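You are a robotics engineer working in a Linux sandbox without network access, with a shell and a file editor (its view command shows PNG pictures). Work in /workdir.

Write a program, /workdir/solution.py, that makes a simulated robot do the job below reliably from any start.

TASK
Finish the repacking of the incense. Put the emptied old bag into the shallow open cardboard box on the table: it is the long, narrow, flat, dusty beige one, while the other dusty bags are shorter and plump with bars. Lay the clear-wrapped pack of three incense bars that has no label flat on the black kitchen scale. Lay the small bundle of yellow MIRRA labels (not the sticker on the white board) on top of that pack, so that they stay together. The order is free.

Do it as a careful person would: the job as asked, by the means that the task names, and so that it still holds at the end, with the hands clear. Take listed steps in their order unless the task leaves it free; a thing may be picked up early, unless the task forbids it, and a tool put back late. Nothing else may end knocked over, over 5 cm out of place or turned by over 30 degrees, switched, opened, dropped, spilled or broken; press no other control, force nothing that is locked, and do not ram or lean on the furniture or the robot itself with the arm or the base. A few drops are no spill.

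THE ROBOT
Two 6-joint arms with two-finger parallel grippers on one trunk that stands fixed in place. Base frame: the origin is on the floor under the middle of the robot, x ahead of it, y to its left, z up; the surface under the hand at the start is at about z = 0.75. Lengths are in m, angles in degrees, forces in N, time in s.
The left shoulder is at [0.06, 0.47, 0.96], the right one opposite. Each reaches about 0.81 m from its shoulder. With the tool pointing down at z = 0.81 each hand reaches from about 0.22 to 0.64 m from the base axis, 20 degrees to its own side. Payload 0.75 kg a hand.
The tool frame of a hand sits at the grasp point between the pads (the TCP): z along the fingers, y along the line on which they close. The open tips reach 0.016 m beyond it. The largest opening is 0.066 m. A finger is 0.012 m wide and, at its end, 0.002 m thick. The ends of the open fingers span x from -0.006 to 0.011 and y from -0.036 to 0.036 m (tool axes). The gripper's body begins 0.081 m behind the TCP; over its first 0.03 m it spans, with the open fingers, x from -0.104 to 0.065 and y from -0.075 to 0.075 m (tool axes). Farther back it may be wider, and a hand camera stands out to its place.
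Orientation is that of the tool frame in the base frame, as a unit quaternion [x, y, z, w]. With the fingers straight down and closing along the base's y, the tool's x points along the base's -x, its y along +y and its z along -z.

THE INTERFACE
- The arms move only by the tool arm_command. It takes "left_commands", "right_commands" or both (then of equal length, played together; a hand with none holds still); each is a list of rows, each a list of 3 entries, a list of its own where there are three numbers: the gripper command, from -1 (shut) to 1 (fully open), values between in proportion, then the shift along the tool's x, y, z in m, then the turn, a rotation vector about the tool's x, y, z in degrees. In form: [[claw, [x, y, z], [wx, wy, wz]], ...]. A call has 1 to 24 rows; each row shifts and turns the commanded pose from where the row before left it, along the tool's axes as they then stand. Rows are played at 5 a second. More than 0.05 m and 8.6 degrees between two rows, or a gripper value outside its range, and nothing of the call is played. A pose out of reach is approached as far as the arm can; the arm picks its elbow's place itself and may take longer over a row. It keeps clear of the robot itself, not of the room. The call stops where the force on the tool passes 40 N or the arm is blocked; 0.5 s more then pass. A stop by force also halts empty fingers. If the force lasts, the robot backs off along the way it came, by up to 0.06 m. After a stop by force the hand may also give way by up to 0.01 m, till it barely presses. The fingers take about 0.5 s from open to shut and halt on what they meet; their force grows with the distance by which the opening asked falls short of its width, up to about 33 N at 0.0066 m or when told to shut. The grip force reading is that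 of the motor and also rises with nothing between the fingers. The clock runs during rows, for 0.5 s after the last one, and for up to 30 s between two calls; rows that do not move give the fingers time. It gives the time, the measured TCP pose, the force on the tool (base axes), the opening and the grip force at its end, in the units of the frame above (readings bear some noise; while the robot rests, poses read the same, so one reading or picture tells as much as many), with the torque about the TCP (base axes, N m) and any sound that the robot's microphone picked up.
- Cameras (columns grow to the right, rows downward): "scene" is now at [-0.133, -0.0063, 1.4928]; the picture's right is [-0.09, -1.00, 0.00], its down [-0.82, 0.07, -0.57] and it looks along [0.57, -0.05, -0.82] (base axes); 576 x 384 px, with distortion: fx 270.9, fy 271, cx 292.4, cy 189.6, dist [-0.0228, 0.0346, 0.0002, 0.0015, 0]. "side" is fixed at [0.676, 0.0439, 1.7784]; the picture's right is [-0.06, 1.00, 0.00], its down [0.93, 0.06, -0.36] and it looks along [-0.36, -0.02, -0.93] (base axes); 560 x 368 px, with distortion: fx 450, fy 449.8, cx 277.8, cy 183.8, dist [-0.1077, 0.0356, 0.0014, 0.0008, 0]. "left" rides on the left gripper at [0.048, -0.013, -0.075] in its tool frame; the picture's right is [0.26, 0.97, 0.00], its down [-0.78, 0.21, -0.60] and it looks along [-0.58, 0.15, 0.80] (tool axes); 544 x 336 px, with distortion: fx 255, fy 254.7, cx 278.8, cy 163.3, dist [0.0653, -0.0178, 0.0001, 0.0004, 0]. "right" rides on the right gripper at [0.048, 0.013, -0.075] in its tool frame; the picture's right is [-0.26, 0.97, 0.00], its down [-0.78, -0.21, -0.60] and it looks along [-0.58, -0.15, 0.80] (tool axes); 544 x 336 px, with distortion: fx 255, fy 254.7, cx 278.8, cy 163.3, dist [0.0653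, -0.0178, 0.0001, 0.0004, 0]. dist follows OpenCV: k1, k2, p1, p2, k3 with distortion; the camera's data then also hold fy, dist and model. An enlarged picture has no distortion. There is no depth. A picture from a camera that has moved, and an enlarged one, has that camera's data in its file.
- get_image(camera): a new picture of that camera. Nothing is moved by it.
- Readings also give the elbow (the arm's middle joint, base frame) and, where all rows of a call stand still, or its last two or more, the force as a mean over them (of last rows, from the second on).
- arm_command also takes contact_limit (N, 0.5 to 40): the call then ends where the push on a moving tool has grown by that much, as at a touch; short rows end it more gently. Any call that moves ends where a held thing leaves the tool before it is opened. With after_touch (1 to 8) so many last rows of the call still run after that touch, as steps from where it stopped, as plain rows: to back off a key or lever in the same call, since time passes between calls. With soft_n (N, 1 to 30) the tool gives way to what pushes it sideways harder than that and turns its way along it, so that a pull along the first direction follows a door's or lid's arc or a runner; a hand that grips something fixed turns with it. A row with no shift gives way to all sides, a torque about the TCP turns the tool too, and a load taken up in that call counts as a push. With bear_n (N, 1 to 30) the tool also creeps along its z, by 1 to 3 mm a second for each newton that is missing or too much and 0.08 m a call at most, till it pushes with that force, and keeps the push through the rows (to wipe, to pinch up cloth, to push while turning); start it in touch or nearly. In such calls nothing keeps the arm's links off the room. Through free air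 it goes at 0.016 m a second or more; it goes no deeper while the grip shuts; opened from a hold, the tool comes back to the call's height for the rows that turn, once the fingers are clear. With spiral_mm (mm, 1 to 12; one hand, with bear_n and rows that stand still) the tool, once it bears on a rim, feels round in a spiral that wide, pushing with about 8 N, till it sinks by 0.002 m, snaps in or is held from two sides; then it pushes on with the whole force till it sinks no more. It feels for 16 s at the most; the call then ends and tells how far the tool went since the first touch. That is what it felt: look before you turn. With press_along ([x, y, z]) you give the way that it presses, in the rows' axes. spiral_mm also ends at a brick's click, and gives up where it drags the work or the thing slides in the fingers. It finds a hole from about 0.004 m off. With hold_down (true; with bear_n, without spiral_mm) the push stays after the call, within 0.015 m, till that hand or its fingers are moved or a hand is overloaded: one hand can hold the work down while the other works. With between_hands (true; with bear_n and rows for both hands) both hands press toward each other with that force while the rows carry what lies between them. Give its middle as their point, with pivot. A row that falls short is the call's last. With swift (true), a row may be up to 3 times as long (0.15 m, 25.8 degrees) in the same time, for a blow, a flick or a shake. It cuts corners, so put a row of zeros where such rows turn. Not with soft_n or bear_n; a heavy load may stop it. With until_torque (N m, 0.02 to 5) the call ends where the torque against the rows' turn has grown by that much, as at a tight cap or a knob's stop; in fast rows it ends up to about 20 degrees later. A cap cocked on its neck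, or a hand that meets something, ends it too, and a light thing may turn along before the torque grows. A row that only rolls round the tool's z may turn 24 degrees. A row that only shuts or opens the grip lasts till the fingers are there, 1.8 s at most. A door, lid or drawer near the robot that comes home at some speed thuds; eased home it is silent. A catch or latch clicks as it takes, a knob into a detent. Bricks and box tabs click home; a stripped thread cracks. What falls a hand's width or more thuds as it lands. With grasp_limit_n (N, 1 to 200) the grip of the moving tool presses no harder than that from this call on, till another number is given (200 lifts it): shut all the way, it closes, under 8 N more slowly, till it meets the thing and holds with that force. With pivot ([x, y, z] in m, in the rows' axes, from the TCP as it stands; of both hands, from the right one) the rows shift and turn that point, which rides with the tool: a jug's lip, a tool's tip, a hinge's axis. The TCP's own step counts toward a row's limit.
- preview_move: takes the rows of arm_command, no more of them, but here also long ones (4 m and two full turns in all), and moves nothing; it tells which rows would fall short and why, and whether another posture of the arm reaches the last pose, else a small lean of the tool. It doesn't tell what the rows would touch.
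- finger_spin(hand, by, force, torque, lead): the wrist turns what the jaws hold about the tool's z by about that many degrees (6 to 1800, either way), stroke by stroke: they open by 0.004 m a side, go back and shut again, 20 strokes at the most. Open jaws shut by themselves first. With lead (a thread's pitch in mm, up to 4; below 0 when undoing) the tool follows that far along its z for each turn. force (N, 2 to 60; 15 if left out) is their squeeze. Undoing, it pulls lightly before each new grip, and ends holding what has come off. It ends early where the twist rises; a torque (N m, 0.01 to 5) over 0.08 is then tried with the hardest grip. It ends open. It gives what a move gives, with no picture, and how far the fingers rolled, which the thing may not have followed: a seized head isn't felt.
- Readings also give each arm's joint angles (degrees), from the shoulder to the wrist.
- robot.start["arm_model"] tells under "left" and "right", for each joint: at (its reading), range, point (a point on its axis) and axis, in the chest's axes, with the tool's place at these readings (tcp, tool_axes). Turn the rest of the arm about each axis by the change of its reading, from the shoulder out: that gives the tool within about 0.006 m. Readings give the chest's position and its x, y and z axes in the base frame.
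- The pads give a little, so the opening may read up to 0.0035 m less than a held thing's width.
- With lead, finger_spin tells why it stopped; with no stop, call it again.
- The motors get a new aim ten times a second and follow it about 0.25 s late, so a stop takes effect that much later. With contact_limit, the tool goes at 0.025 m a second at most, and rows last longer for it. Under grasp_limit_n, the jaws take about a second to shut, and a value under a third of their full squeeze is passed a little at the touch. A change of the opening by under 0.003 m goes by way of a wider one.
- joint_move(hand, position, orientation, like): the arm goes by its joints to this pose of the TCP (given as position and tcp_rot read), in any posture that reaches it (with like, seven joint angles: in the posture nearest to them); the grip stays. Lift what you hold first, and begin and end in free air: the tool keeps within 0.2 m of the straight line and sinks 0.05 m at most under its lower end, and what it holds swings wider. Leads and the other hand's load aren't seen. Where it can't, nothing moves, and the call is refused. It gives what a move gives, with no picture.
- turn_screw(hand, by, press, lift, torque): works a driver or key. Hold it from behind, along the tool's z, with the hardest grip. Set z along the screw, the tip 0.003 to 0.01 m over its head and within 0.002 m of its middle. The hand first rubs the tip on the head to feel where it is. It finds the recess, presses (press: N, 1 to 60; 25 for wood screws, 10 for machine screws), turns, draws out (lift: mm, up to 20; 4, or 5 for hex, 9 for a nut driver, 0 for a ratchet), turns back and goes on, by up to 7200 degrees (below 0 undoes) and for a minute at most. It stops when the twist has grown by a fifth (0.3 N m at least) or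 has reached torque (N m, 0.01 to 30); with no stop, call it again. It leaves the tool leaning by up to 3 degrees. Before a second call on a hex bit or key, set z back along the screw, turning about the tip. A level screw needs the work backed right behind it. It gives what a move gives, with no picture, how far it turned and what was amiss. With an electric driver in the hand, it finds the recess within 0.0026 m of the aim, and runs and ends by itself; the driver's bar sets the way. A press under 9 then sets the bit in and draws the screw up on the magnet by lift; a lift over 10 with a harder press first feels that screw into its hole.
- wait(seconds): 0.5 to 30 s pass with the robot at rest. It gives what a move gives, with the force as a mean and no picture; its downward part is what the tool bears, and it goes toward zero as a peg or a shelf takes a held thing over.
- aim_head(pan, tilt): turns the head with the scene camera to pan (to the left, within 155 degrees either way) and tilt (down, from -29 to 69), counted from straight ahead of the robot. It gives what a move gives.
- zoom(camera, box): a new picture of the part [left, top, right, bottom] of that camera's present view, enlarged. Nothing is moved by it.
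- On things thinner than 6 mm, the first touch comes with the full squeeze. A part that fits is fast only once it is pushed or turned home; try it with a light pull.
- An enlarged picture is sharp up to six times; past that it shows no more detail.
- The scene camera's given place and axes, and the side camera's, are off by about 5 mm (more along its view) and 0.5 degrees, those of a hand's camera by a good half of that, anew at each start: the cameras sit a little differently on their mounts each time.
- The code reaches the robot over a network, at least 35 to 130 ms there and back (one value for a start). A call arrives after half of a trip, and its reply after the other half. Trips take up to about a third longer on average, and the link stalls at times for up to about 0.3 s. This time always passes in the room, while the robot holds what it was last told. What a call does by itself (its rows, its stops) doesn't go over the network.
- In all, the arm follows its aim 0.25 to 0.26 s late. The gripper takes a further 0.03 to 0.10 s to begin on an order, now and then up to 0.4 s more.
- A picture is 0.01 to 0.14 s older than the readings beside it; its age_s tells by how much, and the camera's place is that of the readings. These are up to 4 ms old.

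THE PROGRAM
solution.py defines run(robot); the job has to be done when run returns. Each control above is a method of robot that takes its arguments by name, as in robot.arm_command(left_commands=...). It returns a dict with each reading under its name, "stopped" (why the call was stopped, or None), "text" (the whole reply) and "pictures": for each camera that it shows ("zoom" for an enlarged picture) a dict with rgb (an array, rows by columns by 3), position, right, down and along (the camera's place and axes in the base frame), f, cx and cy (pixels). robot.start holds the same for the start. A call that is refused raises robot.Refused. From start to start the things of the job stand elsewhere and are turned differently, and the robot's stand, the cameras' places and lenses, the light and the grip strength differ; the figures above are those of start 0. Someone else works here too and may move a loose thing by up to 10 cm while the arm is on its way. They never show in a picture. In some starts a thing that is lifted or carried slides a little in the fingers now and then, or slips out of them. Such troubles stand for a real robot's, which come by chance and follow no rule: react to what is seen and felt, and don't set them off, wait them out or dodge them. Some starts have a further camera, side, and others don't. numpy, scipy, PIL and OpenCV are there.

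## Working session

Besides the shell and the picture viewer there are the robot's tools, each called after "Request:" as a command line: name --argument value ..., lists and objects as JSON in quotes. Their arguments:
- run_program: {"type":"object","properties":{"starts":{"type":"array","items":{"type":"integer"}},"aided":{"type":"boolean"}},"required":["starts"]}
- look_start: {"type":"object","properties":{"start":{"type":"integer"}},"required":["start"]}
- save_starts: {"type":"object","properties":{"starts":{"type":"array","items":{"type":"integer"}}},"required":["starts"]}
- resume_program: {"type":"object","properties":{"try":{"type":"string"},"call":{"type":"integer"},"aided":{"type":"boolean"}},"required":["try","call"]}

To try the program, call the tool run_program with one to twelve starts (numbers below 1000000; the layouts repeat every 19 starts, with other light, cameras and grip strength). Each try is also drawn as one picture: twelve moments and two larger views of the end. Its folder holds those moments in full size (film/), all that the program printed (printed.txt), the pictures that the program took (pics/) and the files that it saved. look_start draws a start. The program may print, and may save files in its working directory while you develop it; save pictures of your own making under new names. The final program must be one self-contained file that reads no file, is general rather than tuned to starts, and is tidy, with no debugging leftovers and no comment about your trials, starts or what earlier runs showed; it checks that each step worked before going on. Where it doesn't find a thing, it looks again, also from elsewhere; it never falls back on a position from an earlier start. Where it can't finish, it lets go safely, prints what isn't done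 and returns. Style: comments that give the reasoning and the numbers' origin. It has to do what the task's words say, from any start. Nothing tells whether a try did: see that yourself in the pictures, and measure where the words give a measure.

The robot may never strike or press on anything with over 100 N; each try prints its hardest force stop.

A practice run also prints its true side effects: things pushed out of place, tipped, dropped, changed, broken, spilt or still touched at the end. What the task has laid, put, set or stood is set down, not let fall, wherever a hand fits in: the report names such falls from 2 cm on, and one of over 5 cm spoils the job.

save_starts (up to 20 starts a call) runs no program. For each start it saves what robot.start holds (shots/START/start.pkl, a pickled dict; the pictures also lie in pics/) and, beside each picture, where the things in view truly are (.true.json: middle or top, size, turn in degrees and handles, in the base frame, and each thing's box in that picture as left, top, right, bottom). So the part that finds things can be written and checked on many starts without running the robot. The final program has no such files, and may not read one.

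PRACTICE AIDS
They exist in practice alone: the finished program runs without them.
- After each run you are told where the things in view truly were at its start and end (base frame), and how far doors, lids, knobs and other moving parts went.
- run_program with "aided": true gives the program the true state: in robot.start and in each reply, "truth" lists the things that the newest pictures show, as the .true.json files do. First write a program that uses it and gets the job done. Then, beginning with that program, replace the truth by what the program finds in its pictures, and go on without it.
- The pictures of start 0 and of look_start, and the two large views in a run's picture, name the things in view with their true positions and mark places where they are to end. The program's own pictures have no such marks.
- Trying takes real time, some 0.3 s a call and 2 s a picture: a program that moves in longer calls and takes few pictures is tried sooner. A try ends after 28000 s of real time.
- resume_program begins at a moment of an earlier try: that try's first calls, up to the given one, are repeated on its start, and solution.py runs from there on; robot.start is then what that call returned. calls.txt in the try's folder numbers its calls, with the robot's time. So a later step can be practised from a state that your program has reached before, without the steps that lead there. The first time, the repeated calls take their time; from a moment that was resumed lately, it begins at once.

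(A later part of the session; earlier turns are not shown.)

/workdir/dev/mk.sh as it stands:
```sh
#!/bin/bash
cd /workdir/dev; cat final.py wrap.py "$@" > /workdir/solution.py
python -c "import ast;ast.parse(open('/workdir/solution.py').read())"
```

```bash
cd /workdir/dev; sed -n 1,480p final.py
```

```text
"""Finishes the repacking of the incense.

The job is a loop: park both arms, survey the table with the head camera, and do the first step
that the survey shows undone (pack onto the scale, labels onto the pack, empty bag into the box).
So each step is checked by the next survey, and what has slipped or been moved is done again.
Lengths are in m and angles in degrees, in the base frame.
"""
from collections import namedtuple

import cv2
import numpy as np
from scipy.spatial.transform import Rotation

TABLE = 0.75
UP = np.array([0.0, 0.0, 1.0])
OPEN = 0.066        # the gripper's largest opening
NOTHING = 0.0006    # shut fingers read less than this when empty; crumpled film is twice as thick
REACH_X = 0.72      # no hand gets to the table farther ahead than this
STEEPEST = 44       # leaning more, the gripper's body comes within 0.025 of the table
ATTEMPTS = 6        # for each step of the job

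# Where a thing lies: its middle, the bearing of its long side and the height of its support.
Spot = namedtuple("Spot", "xy angle base")


class Trouble(Exception):
    """A step cannot go on as planned: let go, look again and start it anew."""


class Stopped(Trouble):
    """The robot has cut a move short."""


# ---------------------------------------------------------------- plane geometry

def unit(angle):
    return np.array([np.cos(np.radians(angle)), np.sin(np.radians(angle))])


def bearing(vector):
    return np.degrees(np.arctan2(vector[1], vector[0]))


def wrap(angle, period=360.0):
    return (angle + period / 2) % period - period / 2


def offsets(xy, spot):
    """How far xy is from the middle of a spot, along and across it."""
    return np.abs([(xy - spot.xy) @ unit(spot.angle + turn) for turn in (0, 90)])


def covers(thing, spot, xy, margin=0.0):
    return bool(np.all(offsets(xy, spot) < np.array([thing.length, thing.width]) / 2 + margin))


# ---------------------------------------------------------------- seeing
# Colours are the logarithms of white-balanced pixel values: differences between channels are
# then free of the exposure, and g runs from 3.9 (the black scale) to 5.6 (clipped white).
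# Each function below tells from 0 to 1 how much a colour looks like the thing, as against the
# dark red-brown table and the grey glare on it.

def ramp(value, zero, one):
    return np.clip((value - zero) / (one - zero), 0, 1)


def cardboard(r, g, b):
    return ramp(g - b, 0.05, 0.33)


def tan(r, g, b):
    return ramp(g - b, -0.03, 0.25) * ramp(r - g, -0.1, 0.06) * ramp(g, 4.0, 4.6)


def beige(r, g, b):
    return ramp(g - b, -0.08, 0.14) * ramp(r - g, 0.2, 0.08) * ramp(g, 4.3, 4.9)


def black(r, g, b):
    return ramp(b - r, -0.12, 0.1) * ramp(g, 4.6, 4.1)


def yellow(r, g, b):
    """The labels are glossy: where they mirror the lamp they are white instead."""
    hue = ramp(g - b - 0.6 * np.abs(r - g), 0.12, 0.36)
    return np.maximum(hue, ramp(g, 5.25, 5.5)) * ramp(g, 4.1, 4.5)


# The sizes are those of what a camera sees (of the pack: the bars without their clear wrap).
# Marks up to "fleck" wide are overlooked: print, glints, or the pack lying on the scale.
# "least" is the score that counts as found, about half of what the thing gets in plain view.
Thing = namedtuple("Thing", "name length width height colour fleck least")
PACK = Thing("pack", 0.152, 0.044, 0.012, tan, 0.011, 0.27)
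LABELS = Thing("labels", 0.048, 0.034, 0.011, yellow, 0.011, 0.27)
SCALE = Thing("scale", 0.22, 0.17, 0.018, black, 0.065, 0.22)
BOX = Thing("box", 0.26, 0.22, 0.07, cardboard, 0.065, 0.22)
BAG = Thing("empty bag", 0.30, 0.036, 0.005, beige, 0.011, 0.19)


def tones(picture):
    """Log colours; the blur and the 15 added keep the grain of dark pixels down."""
    return np.log(cv2.blur(picture["rgb"], (3, 3)) + np.float32(15))


def colour_cast(picture):
    """A camera's tint, taking a wide view to be grey on the whole, bar its darkest pixels."""
    pixels = tones(picture).reshape(-1, 3)[::7]
    pixels = pixels[pixels[:, 1] >= min(3.6, np.median(pixels[:, 1]))]
    return np.median(pixels - pixels[:, 1:2], axis=0)


def project(picture, points):
    """Pixel columns and rows of points. Rays far outside of the view are clipped, or the lens
    model would fold them back in; its tangential terms are under a pixel and left out."""
    offset = np.asarray(points, np.float32) - np.float32(picture["position"])
    depth = np.maximum(offset @ np.float32(picture["along"]), 1e-3)
    x = np.clip(offset @ np.float32(picture["right"]) / depth, -1.7, 1.7)
    y = np.clip(offset @ np.float32(picture["down"]) / depth, -1.2, 1.2)
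    k1, k2 = map(float, picture.get("dist", (0, 0))[:2])
    square = x * x + y * y
    scale = picture["f"] * (1 + k1 * square + k2 * square * square)
    return picture["cx"] + scale * x, picture["cy"] + scale * y


def overhead(pictures, centre, reach, level, step):
    """A square of the plane z = level as seen from above (x along the columns, y along the
    rows): its three colour maps, and a map of where the pictures cover it."""
    count = round(reach / step)
    ticks = np.arange(-count, count + 1) * step
    points = np.dstack(np.broadcast_arrays(centre[0] + ticks, centre[1] + ticks[:, None], level))
    view, seen = np.zeros(points.shape, np.float32), np.zeros(points.shape[:2], np.float32)
    for picture in pictures:
        u, v = map(np.float32, project(picture, points))
        rows, columns = picture["rgb"].shape[:2]
        inside = (u > 0) & (u < columns - 1) & (v > 0) & (v < rows - 1)
        view[inside] = cv2.remap(picture["tones"], u, v, cv2.INTER_LINEAR)[inside]
        seen[inside] = 1
    return view.transpose(2, 0, 1), seen


def odd_cells(length, step):
    return 2 * round((length / step - 1) / 2) + 1


def outline_scores(layers, thing, step, span):
    """For each place within span cells of the middle: how well an upright rectangle of the
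    thing's size is evenly filled with its colour and free of it in a strip along each side."""
    length, width, strip = (odd_cells(size, step) for size in (thing.length, thing.width, 0.012))
    middle = len(layers) // 2

    def means(size, dx=0, dy=0):
        rows, columns = (slice(middle + d - span, middle + d + span + 1) for d in (dy, dx))
        seen, first, second = cv2.blur(layers, size)[rows, columns].transpose(2, 0, 1)
        return seen, first / np.maximum(seen, 1e-3), second / np.maximum(seen, 1e-3)

    share, inside, squares = means((length, width))
    strips = [means((length, strip), dy=sign * (width + strip) // 2) for sign in (-1, 1)]
    strips += [means((strip, width), dx=sign * (length + strip) // 2) for sign in (-1, 1)]
    # A hand's camera cuts off the near end of a long thing, so one strip may be out of view.
    shown = np.array([seen > 0.25 for seen, _, _ in strips])
    edges = np.where(shown, [inside - outside for _, outside, _ in strips], 0.7 * inside)
    unevenness = np.sqrt(np.maximum(squares - inside ** 2, 0))
    scores = 0.7 * edges.mean(axis=0) + 0.3 * edges.min(axis=0) - 0.5 * unevenness
    return np.where((share > 0.4) & (shown.sum(axis=0) >= 3), scores, 0)


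def best_outline(pictures, thing, near, reach, angles, step):
    """The score and spot of the best fit of the thing's top within reach of a given spot."""
    size = reach + np.hypot(thing.length, thing.width) / 2 + 0.012
    colours, seen = overhead(pictures, near.xy, size, near.base + thing.height, step)
    likeness = thing.colour(*colours) * seen
    if thing is BOX:
        # Its walls widen the outline differently at rim and floor; common to both is its plan.
        floor, _ = overhead(pictures, near.xy, size, near.base, step)
        likeness = np.minimum(likeness, thing.colour(*floor))
    disc = cv2.getStructuringElement(cv2.MORPH_ELLIPSE, (odd_cells(thing.fleck, step),) * 2)
    likeness = cv2.morphologyEx(likeness, cv2.MORPH_CLOSE, disc)
    layers = np.dstack([seen, seen * likeness, seen * likeness ** 2])
    middle, span = len(seen) // 2, round(reach / step)
    along, across = np.meshgrid(*[np.arange(-span, span + 1) * step] * 2)
    fits = []
    for angle in angles:
        turn = cv2.getRotationMatrix2D((middle, middle), float(angle), 1)
        scores = outline_scores(cv2.warpAffine(layers, turn, seen.shape), thing, step, span)
        places = near.xy + along[..., None] * unit(angle) + across[..., None] * unit(angle + 90)
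        scores = cv2.GaussianBlur(np.float32(scores * (places[..., 0] < REACH_X)), (0, 0),
                                  max(0.0015 / step, 0.5))
        peak = np.unravel_index(scores.argmax(), scores.shape)
        fits.append((scores[peak], Spot(places[peak], wrap(angle, 180), near.base)))
    return max(fits, key=lambda fit: fit[0])


def fit(pictures, thing, near, reach, turn):
    """A coarse search on 4 mm cells, within reach and turn of near, and a fine one after it."""
    pitch = {LABELS: 15, BAG: 4}.get(thing, 6)  # a turn that moves the ends by about a centimetre
    angles = near.angle + np.arange(-turn, turn + 1, pitch)
    _, spot = best_outline(pictures, thing, near, reach, angles, 0.004)
    angles = spot.angle + pitch * np.linspace(-0.75, 0.75, 7)
    return best_outline(pictures, thing, spot, 0.008, angles, 0.001 if thing.length < 0.2 else 0.002)


def find(pictures, thing, near=None, reach=0.5):
    """The thing's spot, or None: anywhere on the table, or within reach and 30 degrees of near."""
    anywhere = Spot(np.array([0.5, 0.0]), 0.0, TABLE)
    score, spot = fit(pictures, thing, near or anywhere, reach, 30 if near else 90)
    return spot if score > thing.least else None


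def pan_of(pictures, scale):
    """The weighing surface. The pale display takes up one end of the scale, 0.083 from its
    middle, which puts the middle of the free surface 0.018 toward the other end."""
    top = scale.base + SCALE.height

    def paleness(angle):
        colours, _ = overhead(pictures, scale.xy - 0.083 * unit(angle), 0.012, top, 0.002)
        return colours[2].mean()

    angle = wrap(max(scale.angle, scale.angle + 180, key=paleness))
    return Spot(scale.xy + 0.018 * unit(angle), angle, top)


def stretch_in_box(pictures, box):
    """The length of the longest patch in the box's opening that is not cardboard."""
    step = 0.004
    (_, g, b), seen = overhead(pictures, box.xy, 0.14, box.base + BOX.height, step)
    half = np.array([BOX.length, BOX.width]) / 2 - 0.012  # inside of the rim
    ticks = (np.arange(len(seen)) - len(seen) // 2) * step
    cells = np.dstack(np.meshgrid(ticks, ticks))
    axes = np.column_stack([unit(box.angle), unit(box.angle + 90)])
    opening = np.all(np.abs(cells @ axes) < half, axis=2) & (seen > 0)
    if not opening.any():
        return 0.0
    # The bag has about half of the cardboard's excess of green over blue.
    dull = np.uint8(opening & (g - b < np.median((g - b)[opening]) - 0.09))
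    dull = cv2.morphologyEx(dull, cv2.MORPH_CLOSE, np.ones((5, 5), np.uint8))
    patches, _ = cv2.findContours(dull, cv2.RETR_EXTERNAL, cv2.CHAIN_APPROX_SIMPLE)
    return step * max((max(cv2.minAreaRect(patch)[1]) for patch in patches), default=0)


class Eyes:
    """Takes white-balanced pictures."""

    def __init__(self, robot):
        self.robot = robot
        self.casts = {name: colour_cast(picture)
                      for name, picture in robot.start["pictures"].items()}
        robot.aim_head(pan=0, tilt=50)  # at the middle of what the arms can reach
        self.head = self.snapshot("scene")

    def balanced(self, picture, camera):
        return dict(picture, tones=tones(picture) - self.casts[camera])

    def snapshot(self, camera):
        return self.balanced(self.robot.get_image(camera=camera)["pictures"][camera], camera)

    def survey(self):
        """Three enlarged head pictures side by side, with about 1.2 mm of table to a pixel."""
        size = np.array(self.head["rgb"].shape[1::-1])
        half = size * self.head["f"] / 800 / 2
        tiles = []
        for y in (0.35, 0.0, -0.35):
            middle = np.clip(project(self.head, [0.48, y, TABLE]), half, size - half)
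            box = [int(edge) for edge in (*(middle - half), *(middle + half))]
            reply = self.robot.zoom(camera="scene", box=box)
            tiles.append(self.balanced(reply["pictures"]["zoom"], "scene"))
        return tiles


# ---------------------------------------------------------------- moving
# A hand's attitude is a heading, square to the line on which the fingers close, and a tilt of
# the fingers from straight down toward that heading. Tilting brings the wrist back within reach
# and keeps both fingertips at one height.

def tool_axes(heading, tilt):
    y = np.append(unit(heading + 90), 0.0)
    z = np.append(np.sin(np.radians(tilt)) * unit(heading), -np.cos(np.radians(tilt)))
    return np.column_stack([np.cross(y, z), y, z])


def tcp_at(xy, z, heading, tilt):
    """The TCP that puts the fingertips over xy with their lowest edge at z. They end 0.016
    beyond the TCP and span 0.0025 +- 0.0085 along the tool's x."""
    axes = tool_axes(heading, tilt)
    return np.append(xy, z + 0.0085 * abs(axes[2, 0])) - 0.016 * axes[:, 2] - 0.0025 * axes[:, 0]


class Hand:
    """Queues rows for one arm, and keeps its commanded pose (aim) and its last readings."""

    def __init__(self, robot, side):
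        self.robot, self.side = robot, side
        self.sign = 1 if side == "left" else -1
        self.shoulder = np.array([0.06, 0.47 * self.sign, 0.96])
        self.claw, self.rows = 1.0, []
        self.wary = False  # from a stop till the next parking
        self.read(robot.start)
        self.rebase()

    def read(self, reply):
        self.place = np.array(reply[self.side + "_position"])
        self.axes = Rotation.from_quat(reply[self.side + "_tcp_rot"]).as_matrix()
        self.gap = reply[self.side + "_finger_gap"]

    def rebase(self):
        """Takes the measured pose as the commanded one, as the robot does after a stop."""
        self.aim, self.aim_axes = self.place.copy(), self.axes.copy()
        self.heading = wrap(bearing(self.axes[:2, 1]) - 90 + 45 * self.sign) - 45 * self.sign
        lean = self.axes[:2, 2] @ unit(self.heading)
        self.tilt = np.degrees(np.arctan2(lean, -self.axes[2, 2]))

    def radial(self, xy):
        return bearing(xy - self.shoulder[:2])

    def least_tilt(self, xy, z, heading):
        """The wrist lies 0.2 behind the TCP and gets 0.606 from the shoulder on a stretched
        arm; 0.584 leaves the elbow bent and room for small corrections."""
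        for tilt in range(70):
            wrist = tcp_at(xy, z, heading, tilt) - 0.2 * tool_axes(heading, tilt)[:, 2]
            if np.linalg.norm(wrist - self.shoulder) < 0.584:
                return tilt
        return 70

    def to(self, place, heading=None, tilt=None, step=0.048, rows=1):
        """Queues a straight move of the TCP in rows within the limits of 0.05 and 8.6 degrees."""
        heading = self.heading if heading is None else heading
        tilt = self.tilt if tilt is None else tilt
        swing = np.hypot(heading - self.heading, tilt - self.tilt)
        step = min(step, 0.012) if self.wary else step
        count = int(np.ceil(max(rows, np.linalg.norm(place - self.aim) / step, swing / 8 * 0.048 / step)))
        poses = np.linspace([*self.aim, self.heading, self.tilt], [*place, heading, tilt], count + 1)
        for pose in poses[1:]:
            turn = Rotation.from_matrix(self.aim_axes.T @ tool_axes(*pose[3:])).as_rotvec(degrees=True)
            turn *= 8.5 / max(np.linalg.norm(turn), 8.5)
            shift = self.aim_axes.T @ (pose[:3] - self.aim)
            self.rows.append([self.claw, shift.tolist(), turn.tolist()])
            self.aim = pose[:3]
            self.aim_axes = self.aim_axes @ Rotation.from_rotvec(turn, degrees=True).as_matrix()
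        self.heading, self.tilt = heading, tilt

    def tips_to(self, xy, z, heading=None, tilt=None, **pace):
        heading = self.heading if heading is None else heading
        tilt = self.tilt if tilt is None else tilt
        self.to(tcp_at(xy, z, heading, tilt), heading, tilt, **pace)

    def set_gap(self, gap):
        """The opening for the rows queued from now on."""
        self.claw = float(np.clip(2 * gap / OPEN - 1, -1, 1))

    def stay(self, rows=1):
        self.rows += [[self.claw, [0, 0, 0], [0, 0, 0]]] * rows


def play(*hands, **options):
    """Plays the queued rows of the hands together, 24 to a call."""
    robot = hands[0].robot
    count = max(len(hand.rows) for hand in hands)
    queues = {}
    for hand in hands:
        hand.stay(count - len(hand.rows))
        queues[hand.side + "_commands"], hand.rows = hand.rows, []
    for first in range(0, count, 24):
        try:
            part = {key: rows[first:first + 24] for key, rows in queues.items()}
            reply = robot.arm_command(**part, **options)
            stopped = reply["stopped"]
            if not stopped and "out of reach" in reply["text"]:
                stopped = "a pose was out of reach"
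        except robot.Refused as refusal:
            reply, stopped = robot.wait(seconds=0.5), str(refusal)
        for hand in hands:
            hand.read(reply)
            if stopped:
                hand.rebase()
                hand.wary = True
        if stopped:
            raise Stopped(stopped)


def insist(move, *arguments):
    """Makes a move, and once more from where it is stopped: the force is reckoned from the
    motors, so friction alone may stop it. The stop itself keeps a real push under 40 N."""
    for spare in (1, 0):
        try:
            return move(*arguments)
        except Stopped:
            if not spare:
                raise


def park(*hands):
    """Up over the box's rim, then out to the sides, clear of the head camera's view."""
    for hand in hands:
        if hand.aim[2] < TABLE + 0.16:
            hand.to(np.append(hand.aim[:2], TABLE + 0.16))
        hand.set_gap(OPEN)
        hand.to(np.array([0.30, 0.45 * hand.sign, 1.08]), 0.0, 0.0)
    play(*hands)
    for hand in hands:
        hand.wary = False


def hover(hand, xy, base, heading, tilt, height):
    """Comes down along the fingers to where the hand's camera has xy in view. Always from above:
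    on the way up, friction leaves the arm as much as 0.025 under its aim."""
    for above in (height + 0.04, height):
        back = xy - np.tan(np.radians(tilt)) * (above - 0.014) * unit(heading)
        hand.tips_to(back, base + above, heading, max(tilt, hand.least_tilt(back, base + above, heading)))
    play(hand)


def feel_down(hand, expected):
    """Lowers the hand till it is borne, about where its TCP is expected to stop; then eases off.

    The arm's readings are up to 0.01 off in height, and friction keeps it up to 0.01 above its
    aim. So it is borne when it lags by more than that (some 8 N) and a step does not move it."""
    while hand.aim[2] > expected - 0.035:
        before = hand.place[2]
        hand.to(hand.aim - (0.005 if before < expected + 0.04 else 0.012) * UP)
        play(hand)
        if before - hand.place[2] < 0.001 and hand.place[2] - hand.aim[2] > 0.013:
            break
    hand.to(np.append(hand.aim[:2], hand.place[2] + 0.001))


def land(hand, xy, base):
    """Sets the fingertips down on a surface, allowing for the sideways lag of the move before."""
    lag = np.clip((hand.place - hand.aim)[:2], -0.005, 0.005)
    floor = tcp_at(xy - lag, base, hand.heading, hand.tilt)
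    hand.to(floor + 0.022 * UP)
    hand.to(floor - 0.009 * UP, step=0.011)
    play(hand)
    feel_down(hand, floor[2])


def lift_off(hand):
    """Raises the fingertips a millimetre off what they rest on. The aim has to climb through
    the joints' friction for that, and then returns to the middle of it."""
    floor = hand.place[2]
    while hand.place[2] < floor + 0.001 and hand.aim[2] < floor + 0.03:
        hand.to(hand.aim + 0.004 * UP)
        play(hand)
    hand.to(np.append(hand.aim[:2], hand.place[2] + 0.006))


def shut(hand, narrowest, widest, squeeze=200):
    """Shuts the fingers and checks by their gap that they hold the right thing."""
    hand.set_gap(0)
    hand.stay()
    play(hand, grasp_limit_n=squeeze)
    if not narrowest < hand.gap < widest:
        raise Trouble(f"the fingers closed to {hand.gap:.4f}, which is not the thing's width")


def carry(hand, xy, z, heading, tilt):
    """Moves the fingertips at 0.1 m/s, so that what hangs from them does not swing."""
    hand.tips_to(xy, z, heading, tilt, step=0.02)
    play(hand)
    if hand.gap < NOTHING:
        raise Trouble("it slipped out of the fingers")


def release(hand):
    """Opens by 8 mm a side, which leaves the neighbours alone, and rises straight up."""
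    hand.set_gap(hand.gap + 0.016)
    hand.stay(2)
    hand.to(hand.aim + 0.045 * UP, rows=2)
    play(hand)


def put(hand, goal):
    """Carries the held thing to goal and sets it down, at the tilt at which it was picked up.

    Loaded, the arm hangs 0.02 under its aim. That leaves the thing 0.02 over the goal's surface:
    enough to clear it, and no great fall if it should slip."""
    start = hand.aim[:2] - tcp_at((0, 0), 0, hand.heading, hand.tilt)[:2]
    turn = goal.angle - hand.heading
    hand.tips_to(start + (goal.xy - start) / 3, goal.base + 0.046, hand.heading + turn / 3)
    hand.tips_to(goal.xy, goal.base + 0.04, goal.angle)
    rest = tcp_at(goal.xy, goal.base, hand.heading, hand.tilt)
    hand.to(rest + 0.012 * UP, rows=2)
```

```bash
cd /workdir/dev; sed -n 480,776p final.py
```

```text
    hand.to(rest + 0.012 * UP, rows=2)
    play(hand)
    hand.to(rest - np.append(np.clip((hand.place - hand.aim)[:2], -0.006, 0.006), 0.006), rows=2)
    play(hand)
    feel_down(hand, rest[2])
    release(hand)


def let_go(hand):
    """After trouble: sets down what the hand may still hold, and opens it."""
    if hand.claw == -1:
        try:
            if hand.gap > NOTHING:
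                feel_down(hand, tcp_at((0, 0), TABLE, hand.heading, hand.tilt)[2])
        finally:
            release(hand)


Grasp = namedtuple("Grasp", "cost heading tilt across")


def choose_grasp(hand, thing, spot, closing=None):
    """The most upright grasp across a side that fits between the fingers with room to spare.
    The narrow side is preferred, unless the fingers are to close along a given bearing. A
    slightly skew grasp will do, as the fingers square it."""
    radial = hand.radial(spot.xy)
    grasps = []
    for quarter in range(4):
        across = thing.length if quarter % 2 else thing.width
        off = wrap(spot.angle + 90 * quarter - radial)
        if across < OPEN - 0.01 and abs(off) < 100:
            for skew in (0, 7, 14):
                heading = radial + off - np.sign(off) * skew
                tilt = max(hand.least_tilt(spot.xy, spot.base + z, heading) for z in (0, 0.06))
                cost = tilt + 0.05 * abs(off) + 10 * (quarter % 2) + 0.6 * skew
                if closing is not None:
                    cost += abs(wrap(heading + 90 - closing, 180))
                grasps.append(Grasp(cost, heading, tilt, across))
    return min(grasps)


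# ---------------------------------------------------------------- the job

BAG_WAY = []


class Job:
    def __init__(self, robot):
        self.left, self.right = Hand(robot, "left"), Hand(robot, "right")
        self.eyes = Eyes(robot)
        self.pictures, self.spots, self.troubles = [], {}, 0
        self.left_error = None  # how far beside its readings the left hand was found, at the bag

    def clear_hands(self):
        """Lets go of everything and parks both arms; tells whether they got there."""
        for _ in range(4):
            try:
                let_go(self.left)
                let_go(self.right)
                park(self.left, self.right)
                return True
            except Trouble as trouble:
                print(f"Trouble in drawing the arms back: {trouble}")
        return False

    def survey(self):
        self.pictures, self.spots = self.eyes.survey(), {}

    def views(self):
        """The survey first; then, for what glare or an arm may hide in it, each hand's camera
        from two places high over the table."""
        yield self.pictures
        for hand in (self.right, self.left):
            pictures = []
            for y in (0.25, 0.0):
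                hand.to(np.array([0.30, y * hand.sign, 1.04]), 0.0, 0.0)
                play(hand)
                pictures.append(self.eyes.snapshot(hand.side))
            park(hand)
            yield from ([picture] for picture in pictures)

    def search(self, thing):
        supports = {PACK: [SCALE], LABELS: [SCALE, PACK]}.get(thing, [])
        supports = [(support, self.locate(support)) for support in supports]
        for pictures in self.views():
            spot = find(pictures, thing)
            if spot:
                # Seen at a slant, a raised thing seems farther off: try it on each support.
                for support, under in supports:
                    top = under.base + support.height
                    raised = find(pictures, thing, spot._replace(base=top), 0.04)
                    if raised and covers(support, under, raised.xy):
                        spot = raised
                return spot
        return None

    def locate(self, thing):
        """Where a thing lay at the last survey, and on what."""
        if thing not in self.spots:
            self.spots[thing] = self.search(thing)
        if self.spots[thing] is None:
            raise Trouble(f"no {thing.name} to be seen anywhere")
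        return self.spots[thing]

    def sight(self, hand, thing, near):
        """The thing as the hand's own camera sees it. That camera shares the arm's error of up
        to 0.03, so the result is right for this hand in this posture.

        From so close, the error in height changes the thing's size: three heights are tried,
        with a bias to the nominal one. The hand's shadow pales the colours, and there is little
        to mistake the thing for, so a lower score will do than in a search of the whole table."""
        pictures = [self.eyes.snapshot(hand.side)]
        fits = [fit(pictures, thing, near._replace(base=near.base + rise), 0.06, 30)
                for rise in (0.0, 0.008, -0.008)]
        score, spot = max(fits, key=lambda fit: fit[0] - 5 * abs(fit[1].base - near.base))
        if score < 0.6 * thing.least:
            raise Trouble(f"no {thing.name} to be seen from the hand")
        return spot._replace(base=near.base)

    def close_in(self, hand, thing, spot, heading):
        """Hovers just over the thing and follows it, until a look finds it where it was aimed."""
        for _ in range(4):
            tilt = max(hand.tilt, hand.least_tilt(spot.xy, spot.base + 0.05, heading))
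            hover(hand, spot.xy, spot.base, heading, tilt, 0.028)
            seen = self.sight(hand, thing, spot)
            along, across = offsets(seen.xy, spot._replace(angle=heading))
            turn = wrap(seen.angle - spot.angle, 180)
            if along < 0.02 and across < 0.008 and abs(turn) < 7:
                return seen
            if np.hypot(along, across) > 0.04:
                break  # too far to follow this close to the table
            spot, heading = seen, heading + turn
        raise Trouble(f"someone has moved the {thing.name}")

    def dither(self):
        """0, 1 or -1, changing after each trouble, so that the next look and grip differ."""
        return (0, 1, -1)[self.troubles % 3]

    def pick(self, hand, thing, spot):
        """Lifts a thing. Returns how far ahead of its middle the fingers hold it, and the shift
        from where the head's camera puts a place to where this hand finds it."""
        # Beside the narrow pack the fingers would sink past its top and take it along.
        on_pack = thing is LABELS and covers(PACK, self.locate(PACK), spot.xy)
        grasp = choose_grasp(hand, thing, spot, self.locate(PACK).angle if on_pack else None)
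        hand.set_gap(OPEN)
        hover(hand, spot.xy, spot.base, grasp.heading, grasp.tilt, 0.085 + 0.02 * self.dither())
        seen = self.sight(hand, thing, spot)
        shift = seen.xy - spot.xy
        seen = self.close_in(hand, thing, seen, grasp.heading + wrap(seen.angle - spot.angle, 180))
        ahead = 0.12 * thing.length * self.dither()
        xy = seen.xy + ahead * unit(hand.heading) + 0.004 * self.dither() * unit(hand.heading + 90)
        hand.set_gap(grasp.across + 0.024)
        land(hand, xy, seen.base)
        shut(hand, grasp.across - 0.005, grasp.across + 0.009)  # the pack's wrap adds 0.005
        hand.to(hand.aim + 0.055 * UP, rows=2)
        play(hand)
        if hand.gap < grasp.across - 0.005:
            raise Trouble(f"the {thing.name} slipped out of the fingers")
        # A greater shift than arm and cameras can account for means that the thing was moved.
        return ahead, shift * (np.linalg.norm(shift) < 0.035)

    def hand_over(self, thing, spot):
        """If only the left hand reaches the thing, it lays it down within the right one's reach,
        on the free patch of table that is nearest to both. Tells whether it did."""
        tilts = [choose_grasp(hand, thing, spot).tilt for hand in (self.left, self.right)]
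        if tilts[1] <= max(tilts[0], STEEPEST):
            return False
        others = [(other, self.locate(other)) for other in (SCALE, BOX, PACK) if other is not thing]
        bag = find(self.pictures, BAG)
        others += [(BAG, bag)] if bag else []
        places = [np.array([x, y]) for x in np.arange(0.38, 0.6, 0.02) for y in np.arange(-0.2, 0.2, 0.02)]
        room = thing.length / 2 + 0.04  # for the thing and the open fingers
        free = [xy for xy in places if not any(covers(*other, xy, room) for other in others)]
        if not free:
            raise Trouble(f"there is no room to hand the {thing.name} over")
        xy = min(free, key=lambda xy: np.hypot(xy[0] - 0.06, abs(xy[1]) + 0.47))
        self.pick(self.left, thing, spot)
        put(self.left, Spot(xy, self.left.radial(xy), TABLE))
        return True

    def pack_is_on_scale(self):
        pan = pan_of(self.pictures, self.locate(SCALE))
        return np.linalg.norm(self.locate(PACK).xy - pan.xy) < 0.03

    def lay_pack(self):
        """The pack goes on the pan's diagonal, where all of it is borne and it misses the keys."""
        pack, pan = self.locate(PACK), pan_of(self.pictures, self.locate(SCALE))
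        if not self.hand_over(PACK, pack):
            ahead, shift = self.pick(self.right, PACK, pack)
            radial = self.right.radial(pan.xy)
            heading = radial + wrap(pan.angle + 45 - radial, 90)
            put(self.right, Spot(pan.xy + shift + ahead * unit(heading), heading, pan.base))

    def labels_are_on_pack(self):
        """Their middle must be over the inner half of the pack's width, and well within its ends."""
        along, across = offsets(self.locate(LABELS).xy, self.locate(PACK))
        return along < 0.045 and across < 0.012

    def lay_labels(self):
        labels, pack, hand = self.locate(LABELS), self.locate(PACK), self.right
        if self.hand_over(LABELS, labels):
            return
        # Held labels hide the pack from the camera. So sight it beforehand, in the posture in
        # which they will be put down.
        radial = hand.radial(pack.xy)
        heading = radial + wrap(pack.angle - radial, 180)
        top = pack.base + PACK.height
        hover(hand, pack.xy, top, heading, choose_grasp(hand, LABELS, labels).tilt, 0.028)
        seen = self.sight(hand, PACK, pack)
        heading += wrap(seen.angle - heading, 180)
        hand.to(hand.aim + 0.07 * UP)
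        self.pick(hand, LABELS, labels)
        put(hand, Spot(seen.xy, heading, top))

    def bag_is_in_box(self):
        """It must stretch through the opening for two thirds of its length; the near wall hides
        the rest."""
        return stretch_in_box(self.pictures, self.locate(BOX)) > 0.2

    def pinch_bag(self, bag):
        """Pinches the flat bag up off the table, a little ahead of its middle."""
        hand = self.left
        aimed = bag.xy + (0.028 + 0.007 * self.dither()) * unit(bag.angle)
        tilt = max(12, hand.least_tilt(aimed, TABLE + 0.03, bag.angle))
        hover(hand, aimed, TABLE, bag.angle, tilt, 0.10)
        for close in (False, True):
            try:
                seen = self.sight(hand, BAG, bag)
            except Trouble:
                # A pinch leaves creases that break up its outline; the arm's error still holds.
                if self.left_error is None:
                    raise
                seen = bag._replace(xy=bag.xy + self.left_error)
            if np.linalg.norm(seen.xy - bag.xy) > 0.045:
                raise Trouble("someone has moved the empty bag")
            # Its far end is seen at too flat an angle to tell distance: correct sideways only.
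            aside = unit(seen.angle + 90)
            self.left_error = ((seen.xy - aimed) @ aside) * aside
            if not close:
                hand.set_gap(0.054)  # the bag is 0.04 wide, and the box stands close beside it
                hand.tips_to(aimed + self.left_error, TABLE + 0.03, seen.angle, tilt)
                play(hand)
        insist(land, hand, aimed + self.left_error, TABLE)
        lift_off(hand)
        hand.set_gap(0.005)
        hand.stay(2)
        play(hand)
        shut(hand, NOTHING, 0.004, squeeze=10)  # any wider, and it is a bag with bars in it

    def stow_bag(self):
        hand, bag, box = self.left, self.locate(BAG), self.locate(BOX)
        self.pinch_bag(bag)
        heading, tilt = hand.heading, hand.tilt
        axis = bag.angle + wrap(box.angle - bag.angle, 180)
        side = np.sign((box.xy - bag.xy) @ unit(axis + 90))
        back, inward = -unit(axis), side * unit(axis + 90)
        corner = box.xy + self.left_error - 0.123 * back - 0.103 * inward
        hand.to(hand.aim + 0.045 * UP, rows=3)
        for along, across, height, turn, dip in BAG_WAY:
            xy, aim = corner + along * back + across * inward, heading - side * turn
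            lean = min(tilt + dip, 37) if dip is not None else min(tilt, 18)
            lean = max(lean, hand.least_tilt(xy, TABLE + height, aim))
            insist(carry, hand, xy, TABLE + height, aim, lean)
        hand.set_gap(0.03)
        hand.stay(2)
        hand.to(hand.aim + 0.11 * UP, rows=3)
        play(hand)


def holds(check):
    """A check that cannot be made, because a thing is not to be seen, has not been passed."""
    try:
        return check()
    except Trouble:
        return False


def run(robot):
    job = Job(robot)
    steps = {"laying the pack on the scale": (job.pack_is_on_scale, job.lay_pack),
             "laying the labels on the pack": (job.labels_are_on_pack, job.lay_labels),
             "putting the empty bag into the box": (job.bag_is_in_box, job.stow_bag)}
    attempts = dict.fromkeys(steps, 0)
    undone = list(steps)
    while job.clear_hands():
        job.survey()
        undone = [name for name, (check, _) in steps.items() if not holds(check)]
        name = next((name for name in undone if attempts[name] < ATTEMPTS), None)
        if name is None:
            break
        attempts[name] += 1
        try:
            steps[name][1]()
        except Trouble as trouble:
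            job.troubles += 1
            print(f"Trouble in {name}: {trouble}")
    print(f"Not done: {'; '.join(undone)}." if undone else "All three steps are done.")
```

```bash
cd /workdir/dev; ./mk.sh var.py; cat ends.py; cat pp.py; ls /workdir
```

```text
"""ends.py RUN [cols width]: true end states of an aided run"""
import sys,glob,pickle,cv2,numpy as np,re
sys.path.insert(0,'/workdir/dev')
from show import grid,lab
ims=[]
u=lambda a:np.array([np.cos(np.radians(a)),np.sin(np.radians(a))])
for d in sorted(glob.glob(f'/workdir/runs/{sys.argv[1]}_start*')):
    n=d.split('start')[-1]
    L=open(d+'/log.txt').read()
    try:E=pickle.load(open(d+'/end.pkl','rb'))
    except Exception: print(n,'no end');continue
    T=E['T'];b=np.array(T['open order box']['centre'][:2]);a=T['open order box']['yaw']+90
    def f(p):
        q=np.array(p[:2])-b;return '(%d,%d,%d)'%(123-1000*q@u(a),103+1000*q@u(a+90),1000*p[2]-750)
    e=T['empty dusty bag'];p=T.get('dusty pino bag');k=T['unlabelled incense pack'];l=T['bundle of mirra labels'];pan=T['kitchen scale pan']
    dk=1000*(np.array(k['centre'])-pan['top']);dl=1000*(np.array(l['centre'])-k['centre'])
    cs=sorted(e['corners'],key=lambda c:-c[0])
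    print(n,E['V'],'t',re.findall(r't=([\d.]+)',L)[-1],'pack %d,%d,%d'%tuple(dk),'lab %d,%d,%d'%(dl[:2]@u(k['yaw']+90),dl[:2]@u(k['yaw']),dl[2]),'| mid',f(e['centre']),'top',int(1000*e['top_z']-750),' '.join(map(f,cs)),'pino',p and f(p['centre']),'str',re.findall(r'stretch ([\d.]+)',L)[-1])
    im=E['rgb'];w=int(sys.argv[3]) if len(sys.argv)>3 else 400
    ims.append(lab(cv2.resize(im,None,fx=w/im.shape[1],fy=w/im.shape[1],interpolation=cv2.INTER_AREA),f"{n} {E['V']}"))
grid(ims,int(sys.argv[2]) if len(sys.argv)>2 else 4)
"""pp.py cols width run:pattern[:from:to] ... -> sheet"""
import sys,glob,cv2
sys.path.insert(0,'/workdir/dev')
from show import grid,lab
cols,w=int(sys.argv[1]),int(sys.argv[2]);ims=[]
for a in sys.argv[3:]:
    r,pat,*rg=a.split(':');fs=sorted(glob.glob(f'/workdir/runs/{r}/pics/*{pat}*.png'))
    if rg: fs=fs[int(rg[0]):int(rg[1]) if rg[1] else None]
    for f in fs:
        im=cv2.imread(f)[:,:,::-1];k=w/im.shape[1];ims.append(lab(cv2.resize(im,None,fx=k,fy=k,interpolation=cv2.INTER_AREA),r[-3:]+' '+f.split('/')[-1][:-4]))
grid(ims,cols)
__pycache__
data
dev
pics
runs
shots
solution.py
start0
```

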